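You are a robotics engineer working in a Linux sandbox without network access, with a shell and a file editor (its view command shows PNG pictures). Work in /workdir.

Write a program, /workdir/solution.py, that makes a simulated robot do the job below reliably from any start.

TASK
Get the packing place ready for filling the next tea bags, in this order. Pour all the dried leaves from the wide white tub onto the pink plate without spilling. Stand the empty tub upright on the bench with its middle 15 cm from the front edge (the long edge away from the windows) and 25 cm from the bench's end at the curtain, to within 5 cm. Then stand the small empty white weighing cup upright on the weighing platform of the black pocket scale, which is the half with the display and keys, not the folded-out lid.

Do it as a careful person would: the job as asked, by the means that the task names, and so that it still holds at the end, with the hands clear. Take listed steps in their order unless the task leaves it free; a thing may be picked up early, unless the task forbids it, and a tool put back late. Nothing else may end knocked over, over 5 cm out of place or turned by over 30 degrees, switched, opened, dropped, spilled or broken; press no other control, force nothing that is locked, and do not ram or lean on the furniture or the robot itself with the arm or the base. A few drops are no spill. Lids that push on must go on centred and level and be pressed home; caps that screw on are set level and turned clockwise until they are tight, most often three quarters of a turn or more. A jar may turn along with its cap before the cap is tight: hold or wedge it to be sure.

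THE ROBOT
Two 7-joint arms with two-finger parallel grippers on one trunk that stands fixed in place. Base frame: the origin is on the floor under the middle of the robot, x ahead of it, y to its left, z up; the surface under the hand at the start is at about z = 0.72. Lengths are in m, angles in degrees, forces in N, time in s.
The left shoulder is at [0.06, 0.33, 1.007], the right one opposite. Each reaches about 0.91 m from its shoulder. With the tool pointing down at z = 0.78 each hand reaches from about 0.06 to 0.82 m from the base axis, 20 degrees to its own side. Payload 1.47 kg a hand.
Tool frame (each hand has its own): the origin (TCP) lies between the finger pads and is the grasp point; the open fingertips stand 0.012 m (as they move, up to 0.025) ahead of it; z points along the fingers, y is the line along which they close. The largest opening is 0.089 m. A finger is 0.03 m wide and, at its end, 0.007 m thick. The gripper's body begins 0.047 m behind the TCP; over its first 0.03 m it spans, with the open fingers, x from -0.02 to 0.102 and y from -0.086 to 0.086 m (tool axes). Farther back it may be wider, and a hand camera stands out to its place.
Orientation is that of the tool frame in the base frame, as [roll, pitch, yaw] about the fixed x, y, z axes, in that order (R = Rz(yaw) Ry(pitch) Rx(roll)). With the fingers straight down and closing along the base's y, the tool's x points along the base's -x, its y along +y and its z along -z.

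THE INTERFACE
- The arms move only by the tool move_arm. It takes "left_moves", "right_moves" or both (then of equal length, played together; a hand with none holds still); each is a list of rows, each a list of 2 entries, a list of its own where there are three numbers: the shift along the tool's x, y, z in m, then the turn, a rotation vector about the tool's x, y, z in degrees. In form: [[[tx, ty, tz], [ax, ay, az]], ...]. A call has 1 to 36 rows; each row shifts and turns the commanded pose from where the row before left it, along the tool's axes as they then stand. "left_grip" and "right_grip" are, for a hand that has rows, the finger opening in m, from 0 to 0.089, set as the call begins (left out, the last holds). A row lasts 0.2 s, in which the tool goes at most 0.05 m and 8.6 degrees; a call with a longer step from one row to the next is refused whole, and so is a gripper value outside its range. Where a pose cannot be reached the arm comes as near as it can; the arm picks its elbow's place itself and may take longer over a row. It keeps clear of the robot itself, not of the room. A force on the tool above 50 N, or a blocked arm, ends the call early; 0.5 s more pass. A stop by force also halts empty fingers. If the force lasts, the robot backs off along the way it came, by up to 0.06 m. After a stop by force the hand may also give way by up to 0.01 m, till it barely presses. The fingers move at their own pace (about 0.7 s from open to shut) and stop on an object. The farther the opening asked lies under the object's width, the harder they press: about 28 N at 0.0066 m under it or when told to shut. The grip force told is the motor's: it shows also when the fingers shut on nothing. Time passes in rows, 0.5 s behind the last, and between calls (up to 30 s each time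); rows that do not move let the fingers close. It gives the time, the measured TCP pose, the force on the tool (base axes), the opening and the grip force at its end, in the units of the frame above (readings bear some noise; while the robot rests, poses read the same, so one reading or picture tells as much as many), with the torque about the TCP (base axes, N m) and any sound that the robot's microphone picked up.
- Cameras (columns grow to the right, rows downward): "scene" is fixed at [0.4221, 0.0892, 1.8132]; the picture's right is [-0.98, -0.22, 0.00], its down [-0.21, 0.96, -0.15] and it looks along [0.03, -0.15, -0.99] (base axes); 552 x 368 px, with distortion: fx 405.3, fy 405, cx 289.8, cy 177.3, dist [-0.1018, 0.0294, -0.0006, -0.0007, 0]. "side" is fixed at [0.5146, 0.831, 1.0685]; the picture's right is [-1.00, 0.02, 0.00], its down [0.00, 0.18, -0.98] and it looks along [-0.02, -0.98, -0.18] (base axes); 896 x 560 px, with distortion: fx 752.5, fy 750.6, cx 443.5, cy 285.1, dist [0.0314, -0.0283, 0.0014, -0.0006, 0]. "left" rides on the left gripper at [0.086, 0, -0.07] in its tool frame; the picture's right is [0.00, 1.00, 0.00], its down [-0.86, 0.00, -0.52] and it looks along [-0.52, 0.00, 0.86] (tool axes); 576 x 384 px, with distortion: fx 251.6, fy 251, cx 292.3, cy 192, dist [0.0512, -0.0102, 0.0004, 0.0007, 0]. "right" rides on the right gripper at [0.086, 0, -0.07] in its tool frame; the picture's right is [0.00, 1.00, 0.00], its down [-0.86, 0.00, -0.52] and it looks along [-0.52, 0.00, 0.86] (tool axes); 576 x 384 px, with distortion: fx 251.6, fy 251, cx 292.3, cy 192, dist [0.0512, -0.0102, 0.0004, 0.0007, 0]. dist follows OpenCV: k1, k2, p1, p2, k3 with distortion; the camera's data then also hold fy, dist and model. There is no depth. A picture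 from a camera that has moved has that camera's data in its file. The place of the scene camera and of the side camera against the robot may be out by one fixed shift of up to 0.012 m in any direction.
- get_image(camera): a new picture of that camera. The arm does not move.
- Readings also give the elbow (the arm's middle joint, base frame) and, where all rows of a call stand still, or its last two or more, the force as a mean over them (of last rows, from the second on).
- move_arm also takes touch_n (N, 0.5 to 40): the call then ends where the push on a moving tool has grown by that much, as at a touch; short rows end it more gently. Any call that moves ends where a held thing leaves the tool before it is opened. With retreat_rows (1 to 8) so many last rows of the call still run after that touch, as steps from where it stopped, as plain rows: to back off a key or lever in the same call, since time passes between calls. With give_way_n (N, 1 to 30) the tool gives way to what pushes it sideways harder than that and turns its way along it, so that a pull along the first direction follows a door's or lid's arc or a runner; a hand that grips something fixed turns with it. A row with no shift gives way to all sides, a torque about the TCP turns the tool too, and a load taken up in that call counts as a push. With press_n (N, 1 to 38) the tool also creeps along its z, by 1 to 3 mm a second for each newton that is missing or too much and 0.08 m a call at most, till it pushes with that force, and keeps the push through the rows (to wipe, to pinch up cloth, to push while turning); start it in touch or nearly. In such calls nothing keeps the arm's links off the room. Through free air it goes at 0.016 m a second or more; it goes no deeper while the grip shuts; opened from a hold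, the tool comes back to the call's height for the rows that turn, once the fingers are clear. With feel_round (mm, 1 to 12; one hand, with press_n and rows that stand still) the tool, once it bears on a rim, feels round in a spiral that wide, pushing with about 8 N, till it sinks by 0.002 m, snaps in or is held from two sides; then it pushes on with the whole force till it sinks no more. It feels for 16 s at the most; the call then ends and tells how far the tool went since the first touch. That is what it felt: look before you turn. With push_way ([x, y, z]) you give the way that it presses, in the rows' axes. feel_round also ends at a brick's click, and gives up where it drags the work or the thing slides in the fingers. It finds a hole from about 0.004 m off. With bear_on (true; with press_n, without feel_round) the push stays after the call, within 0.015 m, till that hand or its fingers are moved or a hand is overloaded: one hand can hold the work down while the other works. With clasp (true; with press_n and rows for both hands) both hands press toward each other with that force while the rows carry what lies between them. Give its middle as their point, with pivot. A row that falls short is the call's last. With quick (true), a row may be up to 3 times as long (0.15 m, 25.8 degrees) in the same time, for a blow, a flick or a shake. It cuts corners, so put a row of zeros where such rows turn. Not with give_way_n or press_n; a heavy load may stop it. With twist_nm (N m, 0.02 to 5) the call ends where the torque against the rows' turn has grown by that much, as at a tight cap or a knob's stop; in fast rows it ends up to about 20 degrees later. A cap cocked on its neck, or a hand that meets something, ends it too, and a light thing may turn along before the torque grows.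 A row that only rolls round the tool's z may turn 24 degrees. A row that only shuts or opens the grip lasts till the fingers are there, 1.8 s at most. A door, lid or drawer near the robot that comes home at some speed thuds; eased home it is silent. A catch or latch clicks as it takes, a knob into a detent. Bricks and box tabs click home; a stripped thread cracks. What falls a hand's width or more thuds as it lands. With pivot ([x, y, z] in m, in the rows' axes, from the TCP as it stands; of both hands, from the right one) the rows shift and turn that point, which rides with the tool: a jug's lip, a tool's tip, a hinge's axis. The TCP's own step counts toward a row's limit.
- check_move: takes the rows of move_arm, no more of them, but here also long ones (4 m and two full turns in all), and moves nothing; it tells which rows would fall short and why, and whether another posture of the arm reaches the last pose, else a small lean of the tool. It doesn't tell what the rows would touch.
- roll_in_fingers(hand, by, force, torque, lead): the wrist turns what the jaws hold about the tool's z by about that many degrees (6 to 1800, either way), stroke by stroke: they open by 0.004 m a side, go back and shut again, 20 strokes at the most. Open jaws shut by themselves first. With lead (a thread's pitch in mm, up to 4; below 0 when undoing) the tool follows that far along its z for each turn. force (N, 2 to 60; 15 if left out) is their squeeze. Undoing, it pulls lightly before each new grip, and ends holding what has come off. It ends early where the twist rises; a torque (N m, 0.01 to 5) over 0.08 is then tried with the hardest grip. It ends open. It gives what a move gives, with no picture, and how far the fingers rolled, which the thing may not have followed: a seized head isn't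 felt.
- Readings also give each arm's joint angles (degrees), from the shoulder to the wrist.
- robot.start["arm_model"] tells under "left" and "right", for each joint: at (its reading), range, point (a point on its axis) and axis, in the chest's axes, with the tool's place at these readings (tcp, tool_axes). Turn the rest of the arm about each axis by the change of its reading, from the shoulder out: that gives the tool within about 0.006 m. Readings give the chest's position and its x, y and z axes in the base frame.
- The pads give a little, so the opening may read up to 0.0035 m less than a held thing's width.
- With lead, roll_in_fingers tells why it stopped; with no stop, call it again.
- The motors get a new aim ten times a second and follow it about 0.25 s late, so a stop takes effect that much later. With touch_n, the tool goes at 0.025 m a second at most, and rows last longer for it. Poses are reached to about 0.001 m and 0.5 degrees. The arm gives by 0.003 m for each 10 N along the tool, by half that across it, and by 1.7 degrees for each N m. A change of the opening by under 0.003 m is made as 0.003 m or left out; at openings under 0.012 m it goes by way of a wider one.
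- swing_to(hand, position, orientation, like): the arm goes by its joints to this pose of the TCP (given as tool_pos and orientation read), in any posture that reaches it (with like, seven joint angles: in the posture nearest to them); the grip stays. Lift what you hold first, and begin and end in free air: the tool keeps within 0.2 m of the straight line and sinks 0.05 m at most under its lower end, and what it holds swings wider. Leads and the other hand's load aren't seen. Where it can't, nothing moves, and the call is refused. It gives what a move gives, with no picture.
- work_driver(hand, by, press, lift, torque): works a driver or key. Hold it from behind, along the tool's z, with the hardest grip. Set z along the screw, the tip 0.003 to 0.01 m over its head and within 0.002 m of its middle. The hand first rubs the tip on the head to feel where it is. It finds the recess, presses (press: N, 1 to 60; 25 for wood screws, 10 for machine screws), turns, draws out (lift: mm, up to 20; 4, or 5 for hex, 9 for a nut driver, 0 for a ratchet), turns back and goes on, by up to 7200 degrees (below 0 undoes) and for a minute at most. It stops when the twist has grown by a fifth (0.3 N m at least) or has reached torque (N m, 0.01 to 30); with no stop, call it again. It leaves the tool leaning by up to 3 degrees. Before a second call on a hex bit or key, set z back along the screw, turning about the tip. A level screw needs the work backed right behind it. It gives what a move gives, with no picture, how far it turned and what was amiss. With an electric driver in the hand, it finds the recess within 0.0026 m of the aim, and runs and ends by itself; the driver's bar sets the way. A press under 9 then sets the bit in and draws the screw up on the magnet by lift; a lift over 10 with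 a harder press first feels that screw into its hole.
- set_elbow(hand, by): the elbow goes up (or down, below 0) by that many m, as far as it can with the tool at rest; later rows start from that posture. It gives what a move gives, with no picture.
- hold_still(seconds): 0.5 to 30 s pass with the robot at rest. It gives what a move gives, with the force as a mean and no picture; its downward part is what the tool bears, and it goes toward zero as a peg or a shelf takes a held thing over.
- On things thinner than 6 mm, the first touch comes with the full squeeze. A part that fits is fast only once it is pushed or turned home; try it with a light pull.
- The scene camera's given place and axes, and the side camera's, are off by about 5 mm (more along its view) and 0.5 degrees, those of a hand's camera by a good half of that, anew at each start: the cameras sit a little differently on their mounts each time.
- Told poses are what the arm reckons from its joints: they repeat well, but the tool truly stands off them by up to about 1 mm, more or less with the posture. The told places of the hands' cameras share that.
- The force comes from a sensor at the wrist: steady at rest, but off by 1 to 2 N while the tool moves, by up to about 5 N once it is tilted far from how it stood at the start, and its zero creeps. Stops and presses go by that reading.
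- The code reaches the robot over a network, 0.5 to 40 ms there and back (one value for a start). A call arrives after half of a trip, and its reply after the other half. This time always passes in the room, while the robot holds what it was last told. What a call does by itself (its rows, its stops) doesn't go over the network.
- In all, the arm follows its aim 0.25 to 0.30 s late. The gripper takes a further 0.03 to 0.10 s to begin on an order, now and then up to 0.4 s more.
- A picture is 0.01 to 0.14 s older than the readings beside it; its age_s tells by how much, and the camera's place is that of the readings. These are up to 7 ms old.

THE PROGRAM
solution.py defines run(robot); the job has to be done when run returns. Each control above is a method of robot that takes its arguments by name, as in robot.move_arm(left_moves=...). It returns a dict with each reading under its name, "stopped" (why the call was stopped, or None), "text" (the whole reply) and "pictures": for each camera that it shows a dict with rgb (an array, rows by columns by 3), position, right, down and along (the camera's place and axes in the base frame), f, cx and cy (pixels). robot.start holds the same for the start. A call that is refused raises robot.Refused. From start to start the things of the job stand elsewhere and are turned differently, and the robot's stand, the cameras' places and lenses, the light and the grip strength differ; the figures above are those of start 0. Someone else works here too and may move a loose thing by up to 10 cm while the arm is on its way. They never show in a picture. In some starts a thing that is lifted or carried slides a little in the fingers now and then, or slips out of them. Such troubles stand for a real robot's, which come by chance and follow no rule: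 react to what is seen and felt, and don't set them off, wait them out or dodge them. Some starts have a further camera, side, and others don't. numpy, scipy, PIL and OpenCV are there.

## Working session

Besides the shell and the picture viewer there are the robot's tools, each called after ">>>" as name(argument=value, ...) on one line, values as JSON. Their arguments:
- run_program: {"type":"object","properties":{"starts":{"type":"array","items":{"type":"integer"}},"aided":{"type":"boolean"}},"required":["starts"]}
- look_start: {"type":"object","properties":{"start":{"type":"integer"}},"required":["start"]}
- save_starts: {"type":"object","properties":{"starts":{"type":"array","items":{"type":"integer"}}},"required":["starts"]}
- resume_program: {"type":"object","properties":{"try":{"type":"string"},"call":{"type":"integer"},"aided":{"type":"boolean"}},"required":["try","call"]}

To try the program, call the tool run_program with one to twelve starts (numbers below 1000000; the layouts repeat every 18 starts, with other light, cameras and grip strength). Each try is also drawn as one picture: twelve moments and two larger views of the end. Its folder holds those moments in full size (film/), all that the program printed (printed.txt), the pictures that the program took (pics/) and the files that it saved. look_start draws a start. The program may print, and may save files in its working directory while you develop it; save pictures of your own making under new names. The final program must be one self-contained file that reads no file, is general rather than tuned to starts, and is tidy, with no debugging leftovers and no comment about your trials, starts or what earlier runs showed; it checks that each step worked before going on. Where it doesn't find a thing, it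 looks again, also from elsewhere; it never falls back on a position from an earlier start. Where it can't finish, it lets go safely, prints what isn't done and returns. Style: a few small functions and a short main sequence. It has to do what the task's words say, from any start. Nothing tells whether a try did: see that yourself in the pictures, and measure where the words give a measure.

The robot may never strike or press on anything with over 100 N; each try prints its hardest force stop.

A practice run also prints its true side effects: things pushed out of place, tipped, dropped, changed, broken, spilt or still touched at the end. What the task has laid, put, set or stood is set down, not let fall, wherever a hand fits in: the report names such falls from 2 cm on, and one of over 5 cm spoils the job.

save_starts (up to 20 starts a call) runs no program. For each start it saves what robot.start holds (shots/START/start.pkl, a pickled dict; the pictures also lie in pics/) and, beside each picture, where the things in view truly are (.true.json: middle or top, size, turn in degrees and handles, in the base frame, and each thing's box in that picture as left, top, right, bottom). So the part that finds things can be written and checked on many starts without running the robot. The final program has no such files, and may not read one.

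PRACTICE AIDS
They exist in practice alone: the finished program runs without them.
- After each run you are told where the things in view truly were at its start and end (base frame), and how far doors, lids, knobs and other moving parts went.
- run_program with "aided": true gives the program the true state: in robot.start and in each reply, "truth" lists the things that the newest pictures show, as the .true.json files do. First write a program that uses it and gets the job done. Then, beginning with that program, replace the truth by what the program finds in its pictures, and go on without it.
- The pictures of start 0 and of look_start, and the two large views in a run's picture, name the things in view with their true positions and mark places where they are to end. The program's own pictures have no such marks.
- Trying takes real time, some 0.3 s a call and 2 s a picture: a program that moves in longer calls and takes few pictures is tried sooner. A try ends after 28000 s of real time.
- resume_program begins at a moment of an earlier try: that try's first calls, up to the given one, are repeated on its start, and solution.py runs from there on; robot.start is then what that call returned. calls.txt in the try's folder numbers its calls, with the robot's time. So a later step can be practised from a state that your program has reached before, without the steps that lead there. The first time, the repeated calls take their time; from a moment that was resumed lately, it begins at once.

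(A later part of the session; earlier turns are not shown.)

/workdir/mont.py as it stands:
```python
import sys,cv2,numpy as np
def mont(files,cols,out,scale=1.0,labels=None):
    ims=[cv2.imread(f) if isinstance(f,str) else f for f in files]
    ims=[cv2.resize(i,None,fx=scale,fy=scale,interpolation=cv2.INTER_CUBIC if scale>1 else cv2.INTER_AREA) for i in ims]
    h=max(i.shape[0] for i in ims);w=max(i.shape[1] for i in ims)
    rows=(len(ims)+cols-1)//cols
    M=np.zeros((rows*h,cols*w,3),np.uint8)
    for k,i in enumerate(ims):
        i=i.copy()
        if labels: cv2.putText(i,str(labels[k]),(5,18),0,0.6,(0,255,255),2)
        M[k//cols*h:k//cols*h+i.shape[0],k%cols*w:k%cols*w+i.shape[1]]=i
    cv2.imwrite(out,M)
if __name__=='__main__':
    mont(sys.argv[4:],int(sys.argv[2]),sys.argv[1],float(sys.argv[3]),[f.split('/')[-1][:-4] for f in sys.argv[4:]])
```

View /workdir/v/a.png

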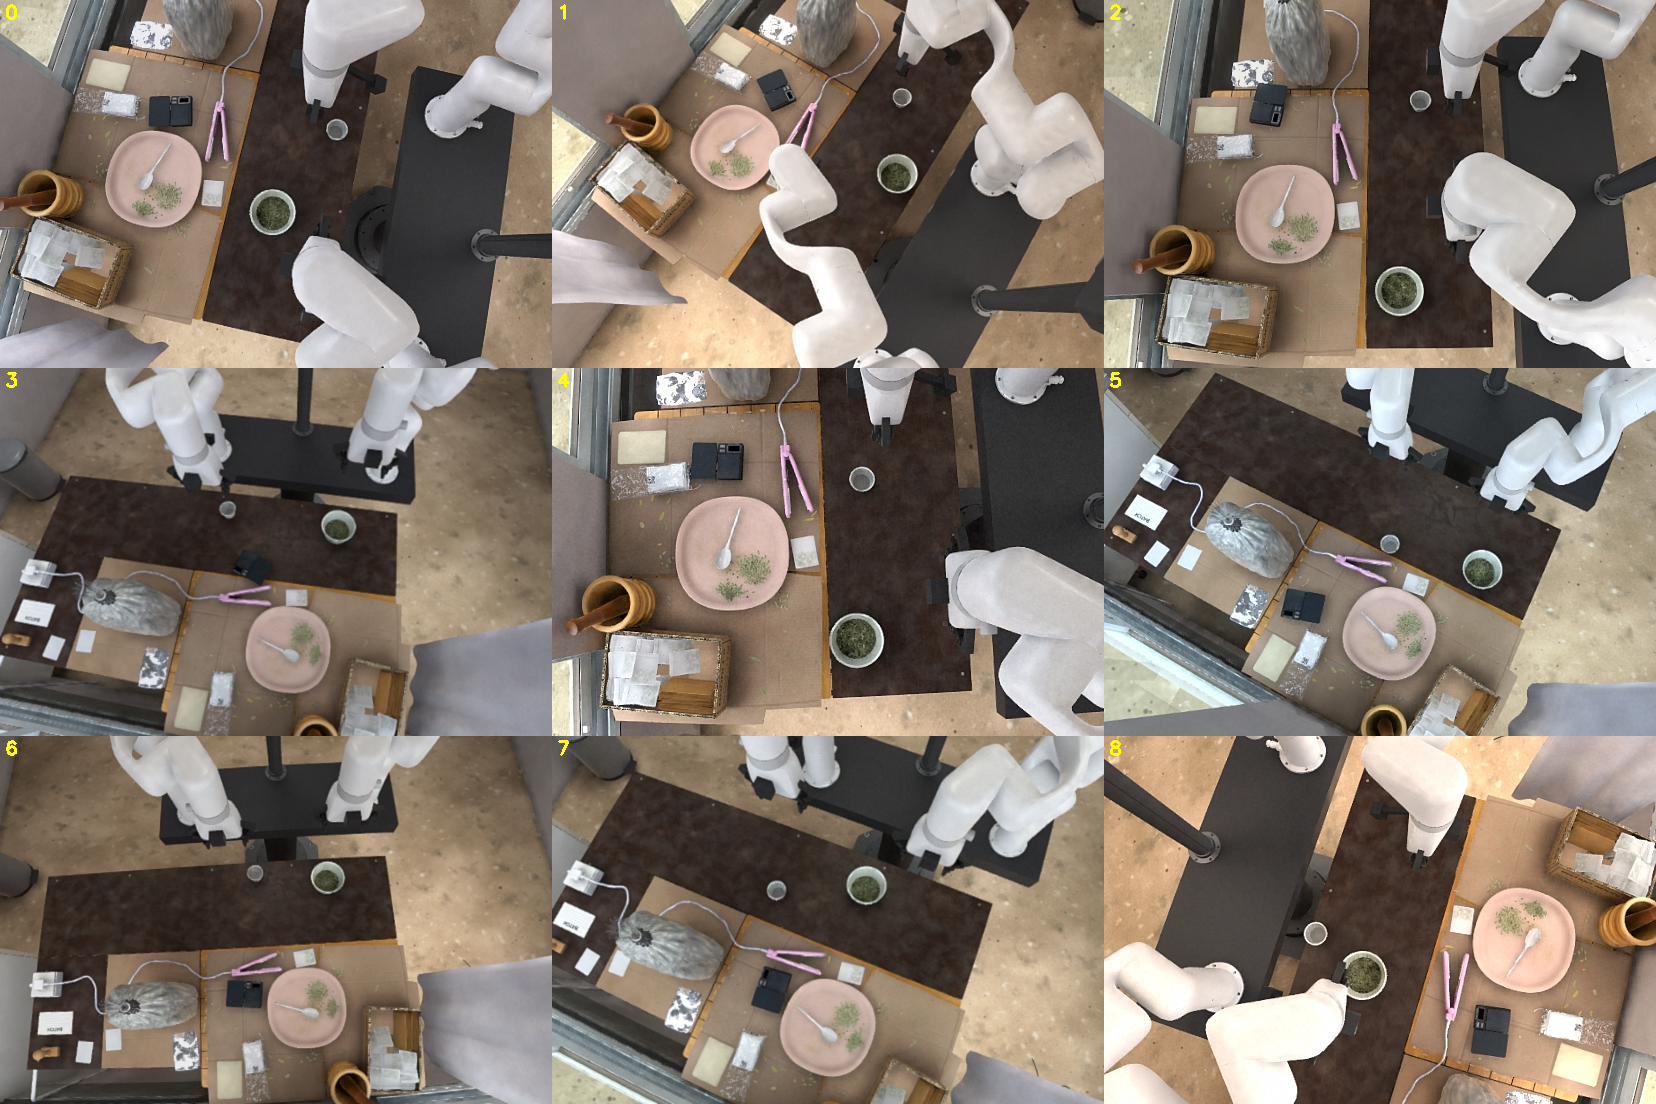

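View /workdir/v/b.png

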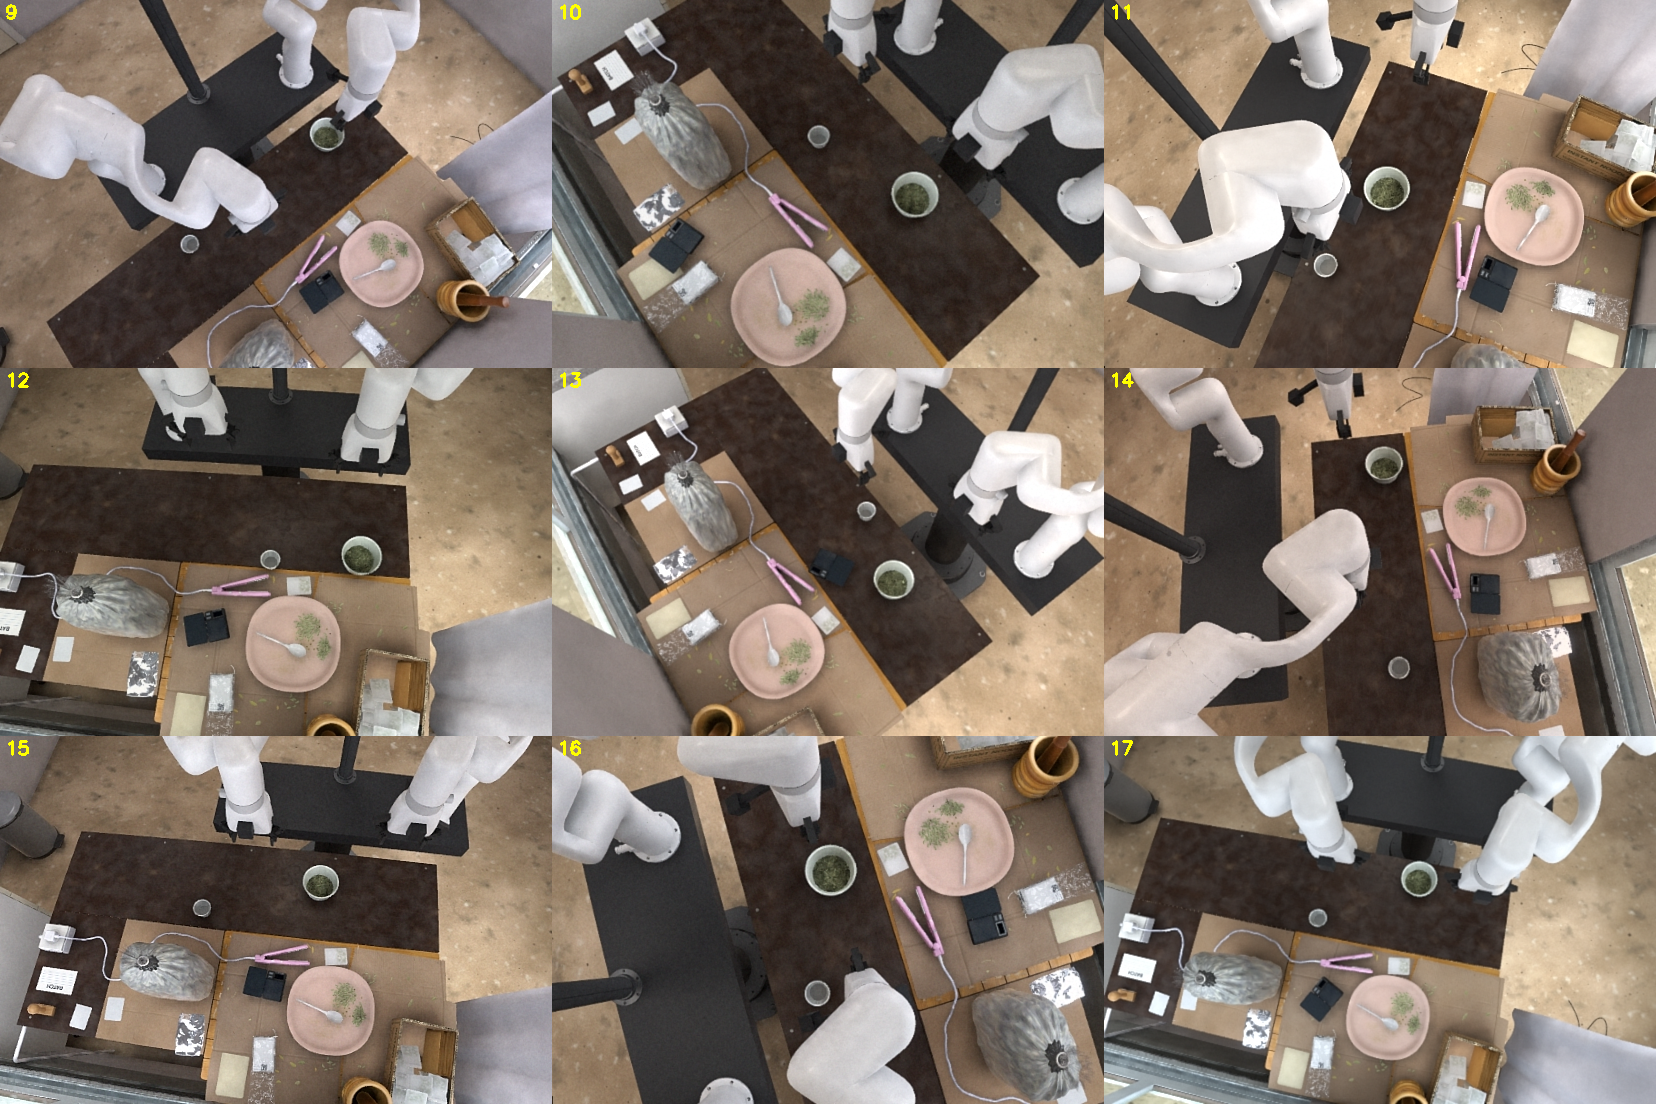

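```bash
cd /workdir; python3 -c "
from mont import mont
mont([f'shots/{s}/pics/000_side.png' for s in range(1,7)],2,'v/a.png',1,list(range(1,7)))
mont([f'shots/{s}/pics/000_right.png' for s in range(9)],3,'v/b.png',1,list(range(9)))
"
python3 - <<'E'
import json,glob
for s in (3,9,1,13):
    th={}
    for f in glob.glob(f'shots/{s}/pics/*.true.json'):
        for t in json.load(open(f))['things']:
            t.pop('box',None)
            th[t['name']]=t
    print(s)
    for t in th.values(): print('  ',t)
E
```

```text
3
   {'name': 'leaf tub', 'centre': [0.339, 0.178, 0.748], 'size': [0.118, 0.118, 0.056], 'yaw': -26.0, 'tilt': 0, 'foot_top_z': [0.72, 0.776]}
   {'name': 'plastic plate', 'centre': [0.765, 0.06, 0.734], 'size': [0.262, 0.262, 0.02], 'yaw': -90.0, 'tilt': 0, 'foot_top_z': [0.723, 0.744]}
   {'name': 'packing bench', 'top': [0.585, -0.26, 0.72], 'size': [1.3, 0.7], 'yaw': -90.0}
   {'name': 'weighing cup', 'centre': [0.317, -0.224, 0.738], 'size': [0.058, 0.058, 0.036], 'yaw': 68.0, 'tilt': 0, 'foot_top_z': [0.72, 0.756]}
   {'name': 'scale platform', 'top': [0.493, -0.12, 0.737], 'size': [0.052, 0.058], 'yaw': 69.0}
   {'name': 'pocket scale', 'centre': [0.505, -0.127, 0.728], 'size': [0.06, 0.088, 0.017], 'yaw': 69.0, 'tilt': 0, 'foot_top_z': [0.72, 0.737]}
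   {'name': 'scale tare key', 'centre': [0.534, -0.118, 0.734], 'handles': [[0.534, -0.118, 0.735]], 'moves': 'slides', 'axis': [0.0, 0.0, -1.0], 'now': -0.0, 'shut_open': [0.0, 0.002]}
   {'name': 'scale power key', 'centre': [0.545, -0.122, 0.734], 'handles': [[0.545, -0.122, 0.735]], 'moves': 'slides', 'axis': [0.0, 0.0, -1.0], 'now': -0.0, 'shut_open': [0.0, 0.002]}
   {'name': 'scale lid', 'centre': [0.527, -0.07, 0.735], 'handles': [[0.537, -0.044, 0.735]], 'moves': 'turns', 'axis': [-0.93, 0.36, 0.0], 'pivot': [0.516, -0.098, 0.737], 'now': 180.0, 'shut_open': [0.0, 180.0]}
   {'name': 'crimping iron jaw', 'centre': [0.601, -0.093, 0.735], 'handles': [[0.6, -0.109, 0.735]], 'moves': 'turns', 'axis': [0.0, 0.0, 1.0], 'pivot': [0.632, -0.165, 0.735], 'now': 16.0, 'shut_open': [16.0, 0.0]}
   {'name': 'mini crimping iron', 'centre': [0.632, -0.112, 0.735], 'size': [0.192, 0.024, 0.022], 'yaw': 93.0, 'tilt': 0, 'foot_top_z': [0.723, 0.746]}
   {'name': 'dried leaf', 'centre': [0.586, -0.012, 0.724], 'size': [0.024, 0.006, 0.001], 'yaw': 8.0, 'tilt': 0, 'foot_top_z': [0.723, 0.725]}
   {'name': 'leaf sack', 'centre': [0.727, -0.407, 0.908], 'size': [0.204, 0.128, 0.37], 'yaw': -90.0, 'tilt': 0, 'foot_top_z': [0.723, 1.093]}
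9
   {'name': 'leaf tub', 'centre': [0.323, 0.252, 0.748], 'size': [0.118, 0.118, 0.056], 'yaw': 59.0, 'tilt': 0, 'foot_top_z': [0.72, 0.776]}
   {'name': 'plastic plate', 'centre': [0.765, 0.11, 0.734], 'size': [0.262, 0.262, 0.02], 'yaw': -90.0, 'tilt': 0, 'foot_top_z': [0.723, 0.744]}
   {'name': 'packing bench', 'top': [0.585, -0.21, 0.72], 'size': [1.3, 0.7], 'yaw': -90.0}
   {'name': 'weighing cup', 'centre': [0.329, -0.334, 0.738], 'size': [0.058, 0.058, 0.036], 'yaw': 141.0, 'tilt': 0, 'foot_top_z': [0.72, 0.756]}
   {'name': 'scale platform', 'top': [0.727, -0.07, 0.74], 'size': [0.052, 0.058], 'yaw': -96.0}
   {'name': 'crimping iron jaw', 'centre': [0.601, -0.043, 0.735], 'handles': [[0.6, -0.059, 0.735]], 'moves': 'turns', 'axis': [0.0, 0.0, 1.0], 'pivot': [0.632, -0.115, 0.735], 'now': 16.0, 'shut_open': [16.0, 0.0]}
   {'name': 'crimping iron switch', 'centre': [0.639, -0.081, 0.747], 'handles': [[0.639, -0.081, 0.748]], 'moves': 'slides', 'axis': [-0.05, 1.0, 0.0], 'now': 0.007, 'shut_open': [0.0, 0.007]}
   {'name': 'mini crimping iron', 'centre': [0.632, -0.062, 0.735], 'size': [0.192, 0.024, 0.022], 'yaw': 93.0, 'tilt': 0, 'foot_top_z': [0.723, 0.746]}
   {'name': 'dried leaf', 'centre': [0.586, 0.038, 0.724], 'size': [0.024, 0.006, 0.001], 'yaw': 8.0, 'tilt': 0, 'foot_top_z': [0.723, 0.725]}
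   {'name': 'scale power key', 'centre': [0.676, -0.082, 0.737], 'handles': [[0.676, -0.082, 0.738]], 'moves': 'slides', 'axis': [0.0, 0.0, -1.0], 'now': -0.0, 'shut_open': [0.0, 0.002]}
   {'name': 'scale tare key', 'centre': [0.687, -0.083, 0.737], 'handles': [[0.687, -0.083, 0.738]], 'moves': 'slides', 'axis': [0.0, 0.0, -1.0], 'now': -0.0, 'shut_open': [0.0, 0.002]}
   {'name': 'scale lid', 'centre': [0.708, -0.127, 0.739], 'handles': [[0.705, -0.156, 0.739]], 'moves': 'turns', 'axis': [1.0, -0.1, 0.0], 'pivot': [0.711, -0.097, 0.741], 'now': 180.0, 'shut_open': [0.0, 180.0]}
   {'name': 'unsealed tea bag', 'centre': [0.599, 0.113, 0.725], 'corners': [[0.631, 0.084, 0.725], [0.621, 0.153, 0.726], [0.567, 0.146, 0.726], [0.577, 0.076, 0.725]], 'top_z': 0.728, 'own_corners': [[0.621, 0.153, 0.726], [0.567, 0.146, 0.726], [0.577, 0.076, 0.725], [0.631, 0.084, 0.725]], 'lies_open': 1.0}
   {'name': 'pocket scale', 'centre': [0.714, -0.067, 0.732], 'size': [0.06, 0.088, 0.017], 'yaw': -96.0, 'tilt': 0, 'foot_top_z': [0.723, 0.74]}
   {'name': 'leaf sack', 'centre': [0.727, -0.357, 0.908], 'size': [0.204, 0.128, 0.37], 'yaw': -90.0, 'tilt': 0, 'foot_top_z': [0.723, 1.093]}
1
   {'name': 'leaf tub', 'centre': [0.302, -0.174, 0.748], 'size': [0.118, 0.118, 0.056], 'yaw': -25.0, 'tilt': 0, 'foot_top_z': [0.72, 0.776]}
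   {'name': 'plastic plate', 'centre': [0.765, 0.01, 0.734], 'size': [0.262, 0.262, 0.02], 'yaw': -90.0, 'tilt': 0, 'foot_top_z': [0.723, 0.744]}
   {'name': 'packing bench', 'top': [0.585, -0.31, 0.72], 'size': [1.3, 0.7], 'yaw': -90.0}
   {'name': 'weighing cup', 'centre': [0.417, -0.399, 0.738], 'size': [0.058, 0.058, 0.036], 'yaw': -146.0, 'tilt': 0, 'foot_top_z': [0.72, 0.756]}
   {'name': 'scale platform', 'top': [0.751, -0.189, 0.74], 'size': [0.052, 0.058], 'yaw': -31.0}
   {'name': 'unsealed tea bag', 'centre': [0.599, 0.013, 0.725], 'corners': [[0.631, -0.016, 0.725], [0.621, 0.053, 0.726], [0.567, 0.046, 0.726], [0.577, -0.024, 0.725]], 'top_z': 0.728, 'own_corners': [[0.621, 0.053, 0.726], [0.567, 0.046, 0.726], [0.577, -0.024, 0.725], [0.631, -0.016, 0.725]], 'lies_open': 1.0}
   {'name': 'dried leaf', 'centre': [0.701, 0.328, 0.724], 'size': [0.016, 0.007, 0.001], 'yaw': -55.0, 'tilt': 0, 'foot_top_z': [0.723, 0.725]}
   {'name': 'crimping iron jaw', 'centre': [0.601, -0.143, 0.735], 'handles': [[0.6, -0.159, 0.735]], 'moves': 'turns', 'axis': [0.0, 0.0, 1.0], 'pivot': [0.632, -0.215, 0.735], 'now': 16.0, 'shut_open': [16.0, 0.0]}
   {'name': 'mini crimping iron', 'centre': [0.632, -0.162, 0.735], 'size': [0.192, 0.024, 0.022], 'yaw': 93.0, 'tilt': 0, 'foot_top_z': [0.723, 0.746]}
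   {'name': 'crimping iron switch', 'centre': [0.639, -0.181, 0.747], 'handles': [[0.639, -0.181, 0.748]], 'moves': 'slides', 'axis': [-0.05, 1.0, 0.0], 'now': 0.007, 'shut_open': [0.0, 0.007]}
   {'name': 'leaf sack', 'centre': [0.727, -0.457, 0.908], 'size': [0.204, 0.128, 0.37], 'yaw': -90.0, 'tilt': 0, 'foot_top_z': [0.723, 1.093]}
   {'name': 'plastic spoon', 'centre': [0.769, -0.024, 0.73], 'size': [0.152, 0.033, 0.011], 'yaw': 71.0, 'tilt': 4, 'foot_top_z': [0.72, 0.741]}
13
   {'name': 'leaf tub', 'centre': [0.469, 0.138, 0.748], 'size': [0.118, 0.118, 0.056], 'yaw': -12.0, 'tilt': 0, 'foot_top_z': [0.72, 0.776]}
   {'name': 'plastic plate', 'centre': [0.865, 0.11, 0.734], 'size': [0.262, 0.262, 0.02], 'yaw': -90.0, 'tilt': 0, 'foot_top_z': [0.723, 0.744]}
   {'name': 'packing bench', 'top': [0.685, -0.21, 0.72], 'size': [1.3, 0.7], 'yaw': -90.0}
   {'name': 'weighing cup', 'centre': [0.393, -0.103, 0.738], 'size': [0.058, 0.058, 0.036], 'yaw': -169.0, 'tilt': 0, 'foot_top_z': [0.72, 0.756]}
   {'name': 'scale platform', 'top': [0.593, -0.045, 0.737], 'size': [0.052, 0.058], 'yaw': 119.0}
   {'name': 'scale lid', 'centre': [0.576, 0.013, 0.735], 'handles': [[0.562, 0.038, 0.735]], 'moves': 'turns', 'axis': [-0.87, -0.49, 0.0], 'pivot': [0.591, -0.013, 0.737], 'now': 180.0, 'shut_open': [0.0, 180.0]}
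   {'name': 'pocket scale', 'centre': [0.605, -0.04, 0.728], 'size': [0.06, 0.088, 0.017], 'yaw': 119.0, 'tilt': 0, 'foot_top_z': [0.72, 0.737]}
   {'name': 'scale tare key', 'centre': [0.618, -0.011, 0.734], 'handles': [[0.618, -0.011, 0.735]], 'moves': 'slides', 'axis': [0.0, 0.0, -1.0], 'now': -0.0, 'shut_open': [0.0, 0.002]}
   {'name': 'scale power key', 'centre': [0.627, -0.006, 0.734], 'handles': [[0.627, -0.006, 0.735]], 'moves': 'slides', 'axis': [0.0, 0.0, -1.0], 'now': -0.0, 'shut_open': [0.0, 0.002]}
   {'name': 'crimping iron jaw', 'centre': [0.701, -0.043, 0.735], 'handles': [[0.7, -0.059, 0.735]], 'moves': 'turns', 'axis': [0.0, 0.0, 1.0], 'pivot': [0.732, -0.115, 0.735], 'now': 16.0, 'shut_open': [16.0, 0.0]}
   {'name': 'dried leaf', 'centre': [0.686, 0.038, 0.724], 'size': [0.024, 0.006, 0.001], 'yaw': 8.0, 'tilt': 0, 'foot_top_z': [0.723, 0.725]}
   {'name': 'mini crimping iron', 'centre': [0.732, -0.062, 0.735], 'size': [0.192, 0.024, 0.022], 'yaw': 93.0, 'tilt': 0, 'foot_top_z': [0.723, 0.746]}
```

View /workdir/v/a.png

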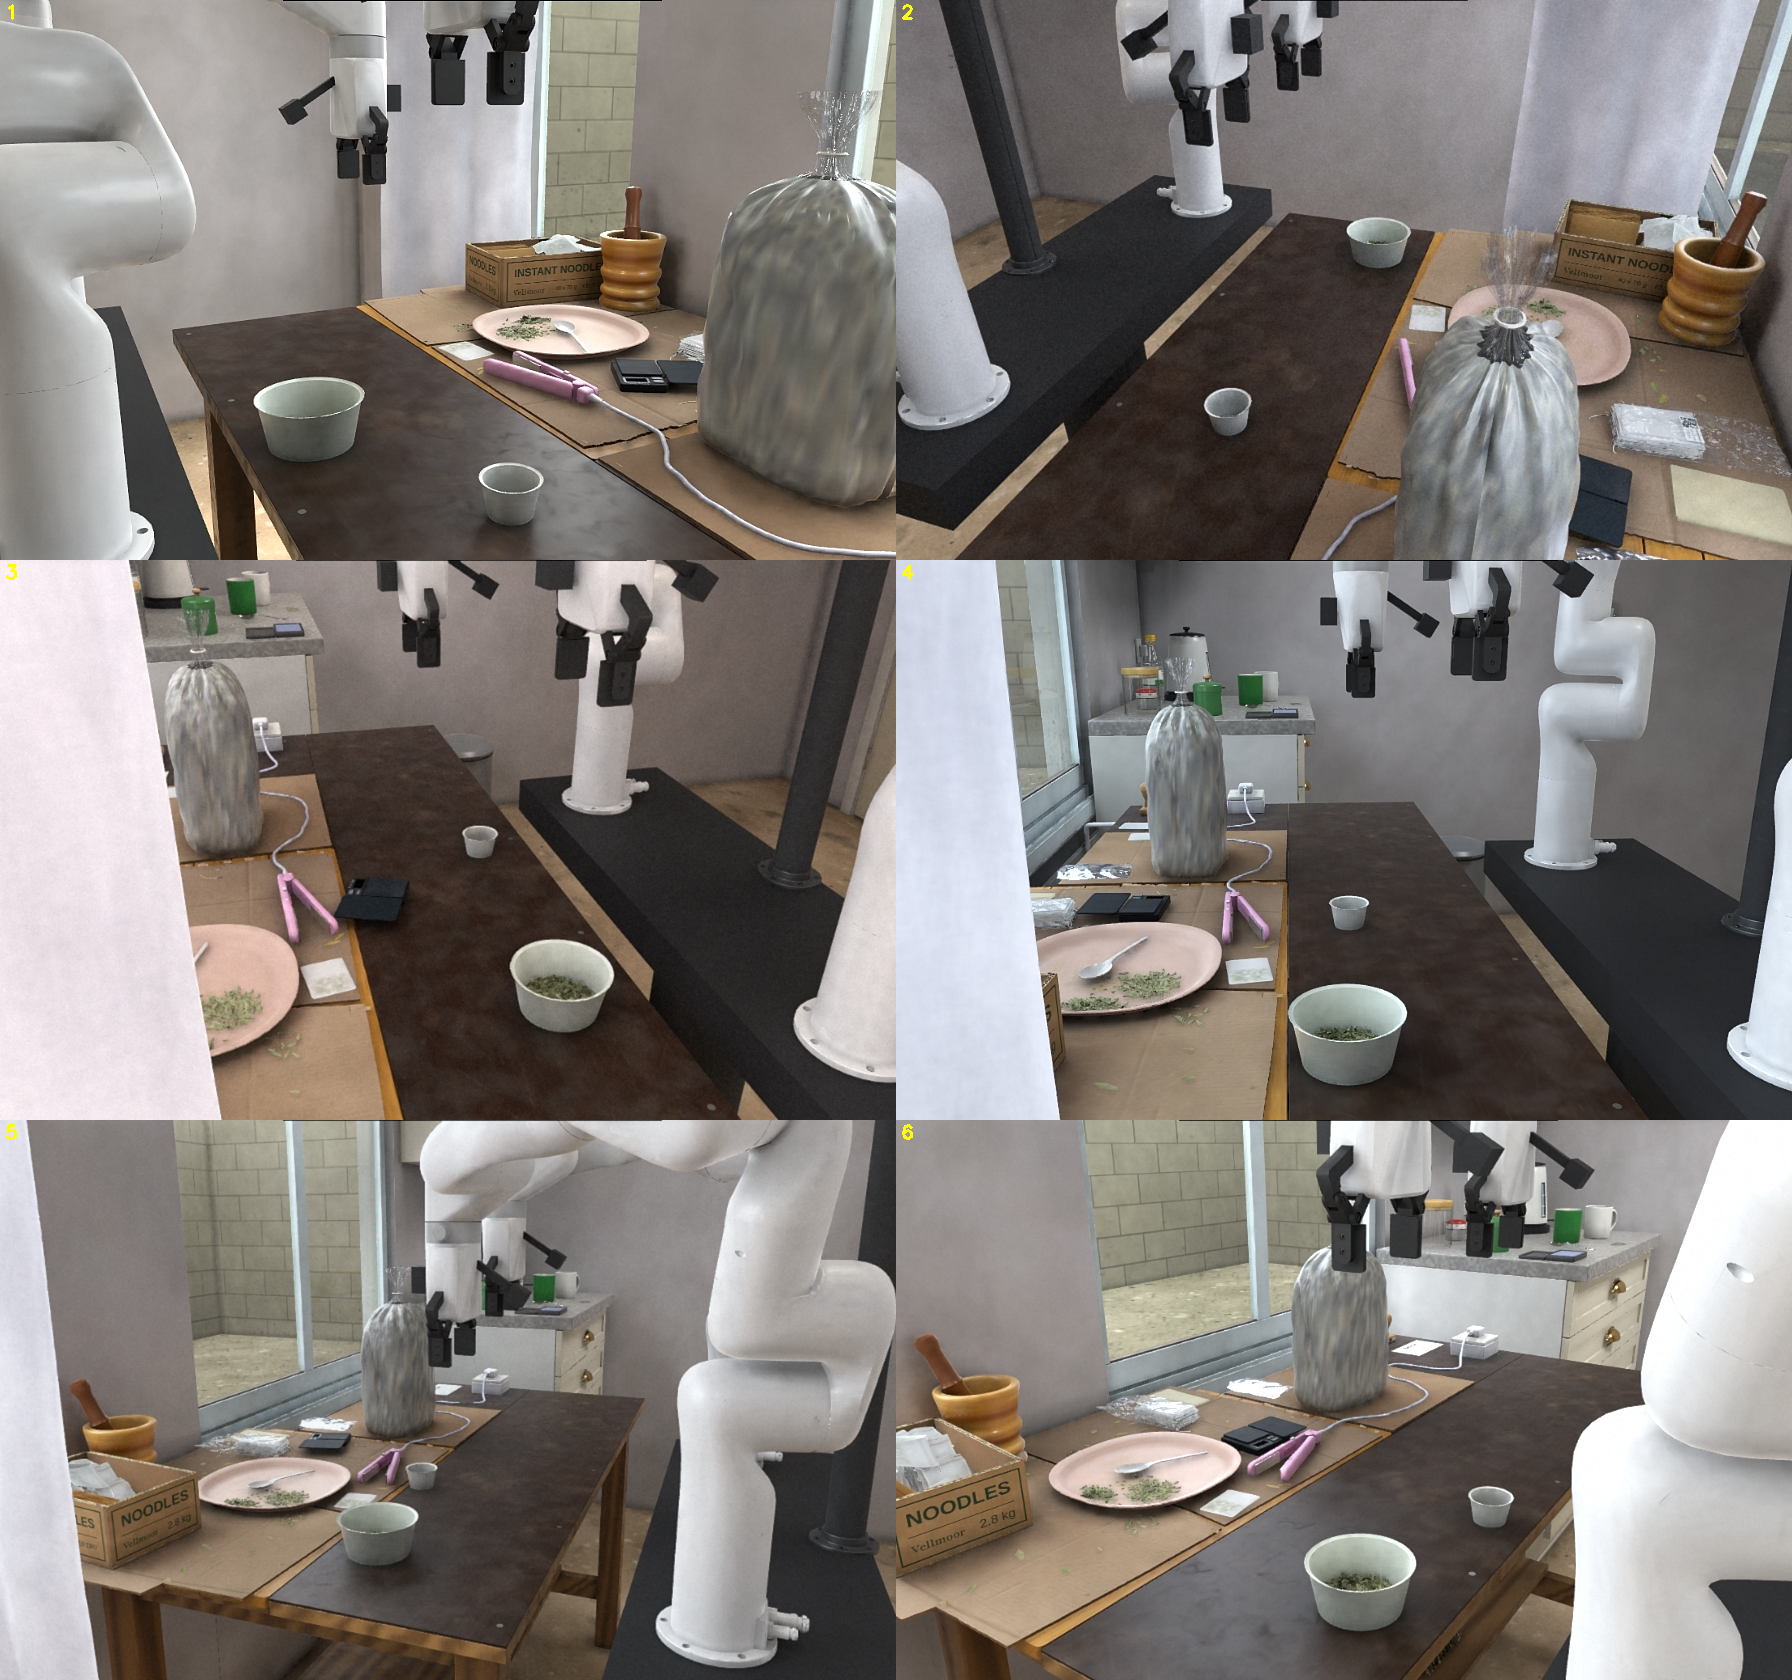

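View /workdir/v/b.png

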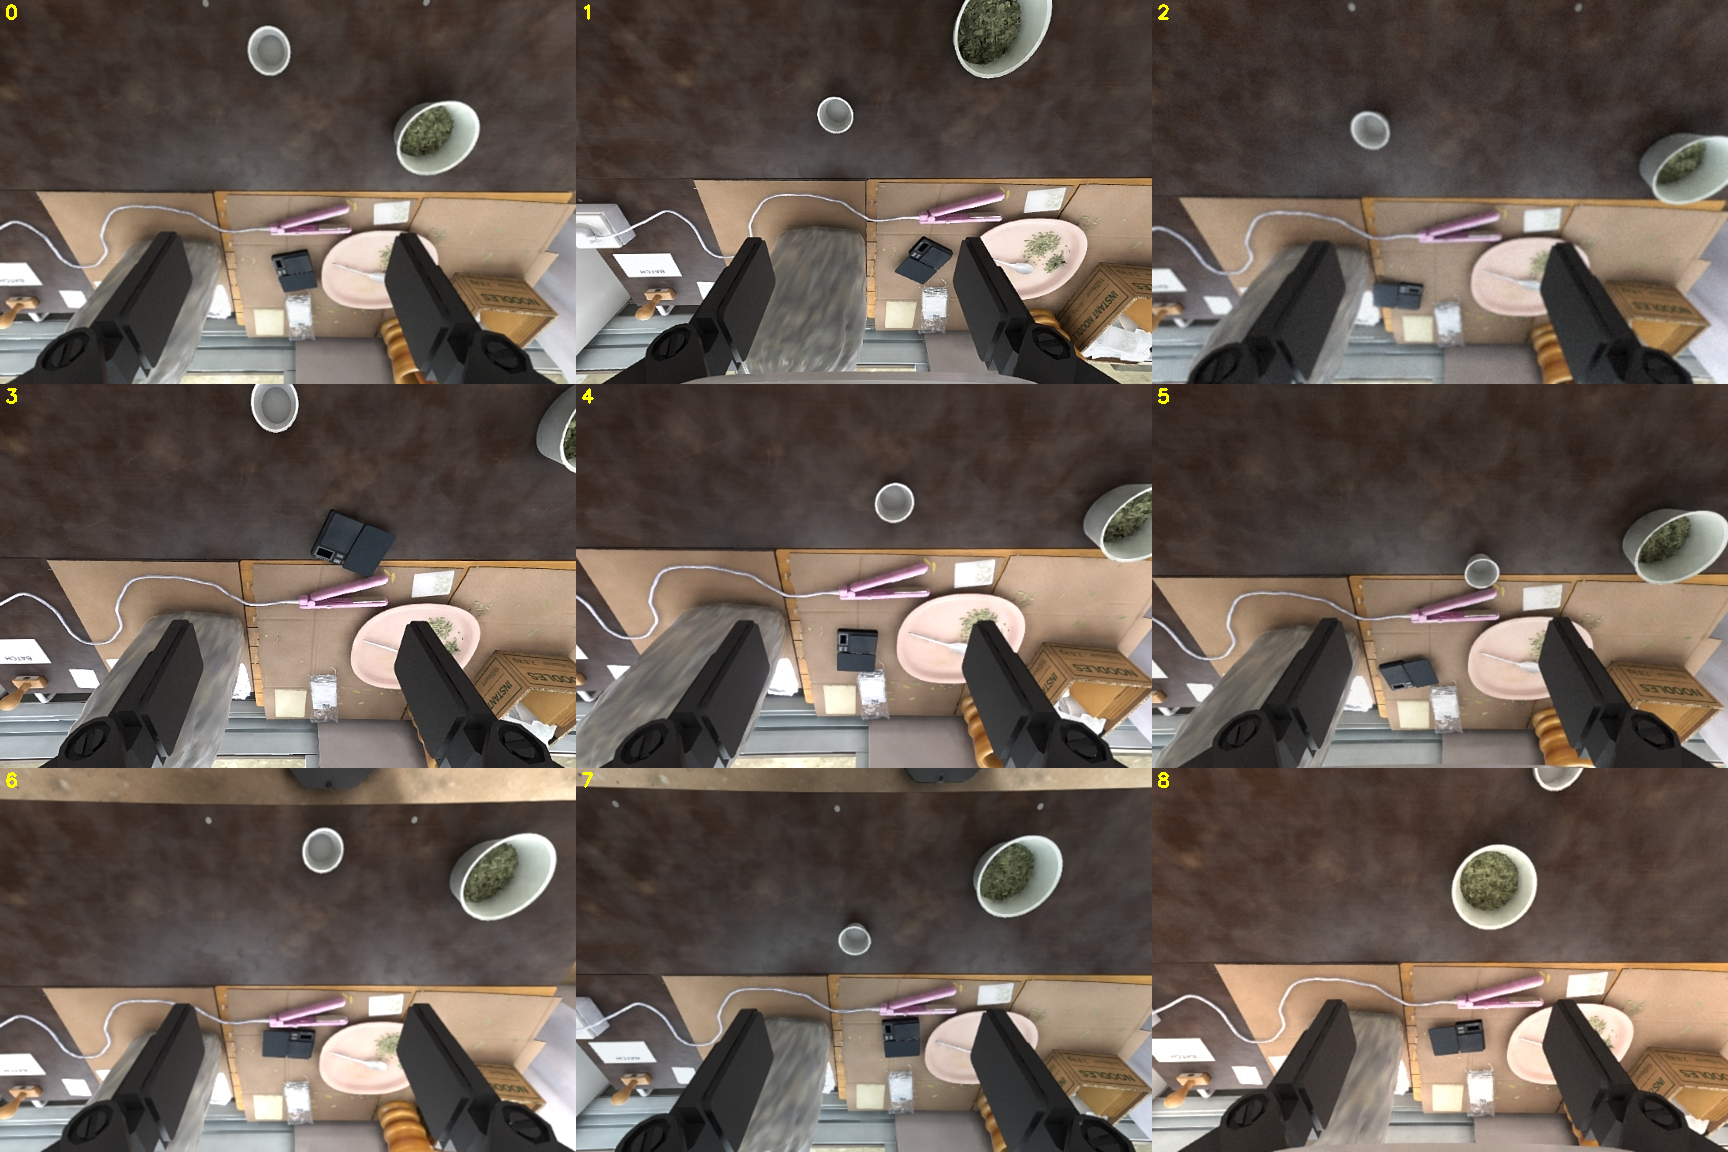

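```bash
cd /workdir; cat > kin.py <<'E'
import pickle,numpy as np
from scipy.spatial.transform import Rotation as Rot
st=pickle.load(open('/workdir/shots/0/start.pkl','rb'))
AM=st['arm_model']; CH=np.array([0,0,1.0067])
def fk(hand,q):
    m=AM[hand]; R=np.eye(3); t=np.zeros(3); pts=[];axs=[]
    for a,p,ax,qq in zip(m['at'],m['point'],m['axis'],q):
        p=np.array(p);ax=np.array(ax)/np.linalg.norm(ax)
        pts.append(R@p+t+CH);axs.append(R@ax)
        r=Rot.from_rotvec(ax*np.radians(qq-a)).as_matrix()
        t=t+R@(p-r@p);R=R@r
    T=Rot.from_matrix(np.array(m['tool_axes']).T).as_matrix()
    return R@np.array(m['tcp'])+t+CH,R@T,np.array(pts),np.array(axs)
def ik(hand,p,R,q0,it=60):
    q=np.array(q0,float);rg=np.array(AM[hand]['range'])
    for _ in range(it):
        P,T,pts,axs=fk(hand,q)
        e=np.r_[p-P,0.3*Rot.from_matrix(R@T.T).as_rotvec()]
        if np.linalg.norm(e)<1e-4:break
        J=np.r_[np.cross(axs,P-pts).T,0.3*axs.T]
        dq=J.T@np.linalg.solve(J@J.T+1e-4*np.eye(6),e)
        dq*=min(1,0.2/np.abs(dq).max())
        q=np.clip(q+np.degrees(dq),rg[:,0],rg[:,1])
    return q,np.linalg.norm(e)
E
python3 - <<'E'
from kin import *
np.set_printoptions(precision=3,suppress=True,linewidth=150)
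s=pickle.load(open('shots/5/start.pkl','rb'))
print(fk('left',s['left_joint angles'])[:2],s['left_tool_pos'],s['left_orientation'])
for h in ('left','right'):
    P,T,pts,axs=fk(h,np.zeros(7));print(P,T,pts,axs,sep='\n')
for i in range(18):
    s=pickle.load(open(f'shots/{i}/start.pkl','rb'));print(i,s['left_joint angles'],s['right_joint angles'],s['left_orientation'],s['right_orientation'],s['chest position'])
E
```

```text
(array([0.43 , 0.172, 1.014]), array([[-1.   ,  0.   ,  0.003],
       [ 0.   ,  1.   ,  0.002],
       [-0.003,  0.002, -1.   ]])) [0.4295, 0.172, 1.0146] [179.9, 0.1, -180.0]
[-0.041  0.33   1.889]
[[-1. -0.  0.]
 [ 0. -1. -0.]
 [ 0. -0.  1.]]
[[ 0.06   0.33   1.007]
 [ 0.06   0.33   1.007]
 [ 0.06   0.33   1.3  ]
 [ 0.112  0.33   1.3  ]
 [ 0.035  0.33   1.642]
 [ 0.035  0.33   1.642]
 [-0.041  0.33   1.739]]
[[ 0.  0. -1.]
 [ 0.  1.  0.]
 [ 0.  0. -1.]
 [ 0.  1.  0.]
 [-0. -0. -1.]
 [ 0.  1.  0.]
 [-0.  0. -1.]]
[-0.041 -0.33   1.889]
[[-1.  0. -0.]
 [-0. -1. -0.]
 [-0. -0.  1.]]
[[ 0.06  -0.33   1.007]
 [ 0.06  -0.33   1.007]
 [ 0.06  -0.33   1.3  ]
 [ 0.112 -0.33   1.3  ]
 [ 0.035 -0.33   1.642]
 [ 0.035 -0.33   1.642]
 [-0.041 -0.33   1.739]]
[[ 0.  0.  1.]
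 [-0.  1.  0.]
 [-0.  0.  1.]
 [-0.  1. -0.]
 [-0. -0.  1.]
 [-0.  1.  0.]
 [-0. -0.  1.]]
0 [60.9, -23.1, -22.0, 116.1, -8.5, 85.5, -138.8] [81.8, -29.0, -46.6, 114.5, -20.3, 86.5, -139.6] [-180.0, 0.0, -180.0] [179.6, -0.1, -180.0] [0.0001, 0.0, 1.0067]
1 [28.5, 1.1, 5.4, 111.6, -0.1, 67.3, -146.1] [-65.6, -39.8, 42.3, 119.1, 25.5, 92.2, 150.5] [-180.0, 0.0, -180.0] [180.0, 0.1, 180.0] [-0.0001, 0.0, 1.0069]
2 [60.7, -21.5, -21.9, 118.4, -7.5, 81.9, -138.7] [65.3, -25.3, -26.0, 121.1, -10.9, 82.1, -137.0] [-179.7, -0.3, -180.0] [-180.0, 0.0, 180.0] [0.0001, -0.0001, 1.0071]
3 [51.7, -32.9, -17.4, 120.7, -9.4, 91.0, -143.2] [80.9, -30.9, -46.8, 119.0, -22.2, 83.8, -139.0] [-180.0, 0.1, 179.9] [180.0, 0.1, 180.0] [-0.0, 0.0, 1.0071]
4 [62.2, -31.0, -24.0, 119.8, -12.1, 88.8, -138.3] [61.5, -11.4, -31.0, 111.2, -6.0, 78.6, -147.8] [-179.9, 0.1, -179.8] [-180.0, 0.0, -180.0] [-0.0, -0.0001, 1.0071]
5 [73.9, -21.2, -44.1, 123.8, -15.5, 72.3, -143.4] [41.7, -8.0, -12.4, 112.1, -1.8, 75.7, -150.2] [179.9, 0.1, -180.0] [180.0, 0.0, 180.0] [-0.0001, -0.0, 1.0068]
6 [61.3, -30.7, -23.3, 120.5, -11.8, 88.2, -138.8] [60.8, -24.3, -22.5, 120.6, -9.1, 82.2, -138.6] [179.9, 0.0, 179.8] [-180.0, 0.0, 180.0] [-0.0002, 0.0001, 1.007]
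7 [39.8, -13.5, -1.7, 116.3, -0.4, 77.1, -141.8] [74.6, -43.4, -40.1, 120.4, -26.4, 94.8, -139.3] [180.0, 0.0, -180.0] [180.0, 0.0, 180.0] [-0.0001, 0.0002, 1.0071]
8 [27.4, -4.4, 2.9, 114.1, 0.2, 70.3, -149.8] [72.8, -44.3, -41.8, 127.7, -27.8, 88.6, -139.0] [-180.0, 0.0, -180.0] [-180.0, 0.0, -180.0] [-0.0001, 0.0001, 1.0071]
9 [80.9, -45.2, -46.7, 127.3, -31.2, 87.6, -134.5] [33.5, -6.3, -3.9, 112.6, -0.4, 73.7, -150.3] [179.9, 0.1, -179.9] [-180.0, 0.0, 180.0] [-0.0001, 0.0001, 1.0068]
10 [50.4, -16.5, -12.1, 116.3, -3.5, 79.8, -140.6] [77.8, -37.2, -46.7, 127.5, -26.5, 81.1, -137.9] [180.0, 0.0, 180.0] [-179.9, 0.0, 180.0] [-0.0001, -0.0002, 1.007]
11 [36.6, -23.6, -15.4, 120.3, -6.2, 82.7, -156.7] [57.9, -27.3, -20.5, 118.0, -9.3, 87.8, -140.2] [179.9, 0.0, -179.9] [-180.0, 0.1, -180.0] [-0.0, 0.0001, 1.007]
12 [72.4, -35.5, -41.4, 122.8, -22.6, 85.8, -141.4] [53.2, -18.1, -14.8, 113.3, -4.6, 84.3, -140.5] [-180.0, 0.0, -180.0] [-180.0, 0.0, -180.0] [0.0, 0.0, 1.007]
13 [73.7, -38.4, -30.4, 119.0, -18.4, 95.1, -132.7] [30.9, -5.8, -1.1, 110.0, -0.1, 75.9, -150.0] [-180.0, 0.0, 179.9] [-180.0, 0.0, 179.9] [0.0001, 0.0001, 1.0071]
14 [66.3, -21.2, -36.8, 117.7, -12.8, 79.8, -146.2] [81.3, -28.4, -49.5, 124.3, -21.8, 76.0, -139.0] [179.9, 0.0, -179.9] [180.0, 0.0, -180.0] [-0.0, 0.0, 1.007]
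15 [52.3, -19.8, -14.8, 117.2, -5.0, 82.0, -140.9] [74.7, -41.0, -43.3, 126.6, -26.9, 86.2, -138.8] [180.0, 0.0, -180.0] [-179.9, 0.0, 180.0] [0.0001, -0.0, 1.007]
16 [38.6, -17.3, -14.1, 115.2, -4.2, 81.6, -154.3] [86.2, -21.4, -51.3, 114.8, -17.2, 79.3, -139.9] [180.0, 0.0, 179.9] [-179.8, 0.3, 180.0] [-0.0001, -0.0, 1.007]
17 [39.7, -13.5, -13.8, 121.1, -3.4, 72.0, -152.7] [81.3, -28.2, -49.0, 122.9, -21.5, 77.4, -139.2] [180.0, 0.0, -180.0] [180.0, 0.0, -180.0] [0.0001, -0.0, 1.0069]
```

>>> save_starts(starts=[18,19,20,21,28,31,46,49,1000,1001,1002,1003,1004,1005,1006,1007,1008,1009,1010,1011])

```text
shots/18: start.pkl, pics/000_scene.true.json, pics/000_right.true.json, pics/000_left.true.json, pics/000_side.true.json
shots/19: start.pkl, pics/000_scene.true.json, pics/000_right.true.json, pics/000_left.true.json, pics/000_side.true.json
shots/20: start.pkl, pics/000_scene.true.json, pics/000_right.true.json, pics/000_left.true.json, pics/000_side.true.json
shots/21: start.pkl, pics/000_scene.true.json, pics/000_right.true.json, pics/000_left.true.json, pics/000_side.true.json
shots/28: start.pkl, pics/000_scene.true.json, pics/000_right.true.json, pics/000_left.true.json, pics/000_side.true.json
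shots/31: start.pkl, pics/000_scene.true.json, pics/000_right.true.json, pics/000_left.true.json, pics/000_side.true.json
shots/46: start.pkl, pics/000_scene.true.json, pics/000_right.true.json, pics/000_left.true.json, pics/000_side.true.json
shots/49: start.pkl, pics/000_scene.true.json, pics/000_right.true.json, pics/000_left.true.json, pics/000_side.true.json
shots/1000: start.pkl, pics/000_scene.true.json, pics/000_right.true.json, pics/000_left.true.json, pics/000_side.true.json
shots/1001: start.pkl, pics/000_scene.true.json, pics/000_right.true.json, pics/000_left.true.json, pics/000_side.true.json
shots/1002: start.pkl, pics/000_scene.true.json, pics/000_right.true.json, pics/000_left.true.json, pics/000_side.true.json
shots/1003: start.pkl, pics/000_scene.true.json, pics/000_right.true.json, pics/000_left.true.json, pics/000_side.true.json
shots/1004: start.pkl, pics/000_scene.true.json, pics/000_right.true.json, pics/000_left.true.json, pics/000_side.true.json
shots/1005: start.pkl, pics/000_scene.true.json, pics/000_right.true.json, pics/000_left.true.json, pics/000_side.true.json
shots/1006: start.pkl, pics/000_scene.true.json, pics/000_right.true.json, pics/000_left.true.json, pics/000_side.true.json
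shots/1007: start.pkl, pics/000_scene.true.json, pics/000_right.true.json, pics/000_left.true.json, pics/000_side.true.json
shots/1008: start.pkl, pics/000_scene.true.json, pics/000_right.true.json, pics/000_left.true.json, pics/000_side.true.json
shots/1009: start.pkl, pics/000_scene.true.json, pics/000_right.true.json, pics/000_left.true.json, pics/000_side.true.json
shots/1010: start.pkl, pics/000_scene.true.json, pics/000_right.true.json, pics/000_left.true.json, pics/000_side.true.json
shots/1011: start.pkl, pics/000_scene.true.json, pics/000_right.true.json, pics/000_left.true.json, pics/000_side.true.json
```

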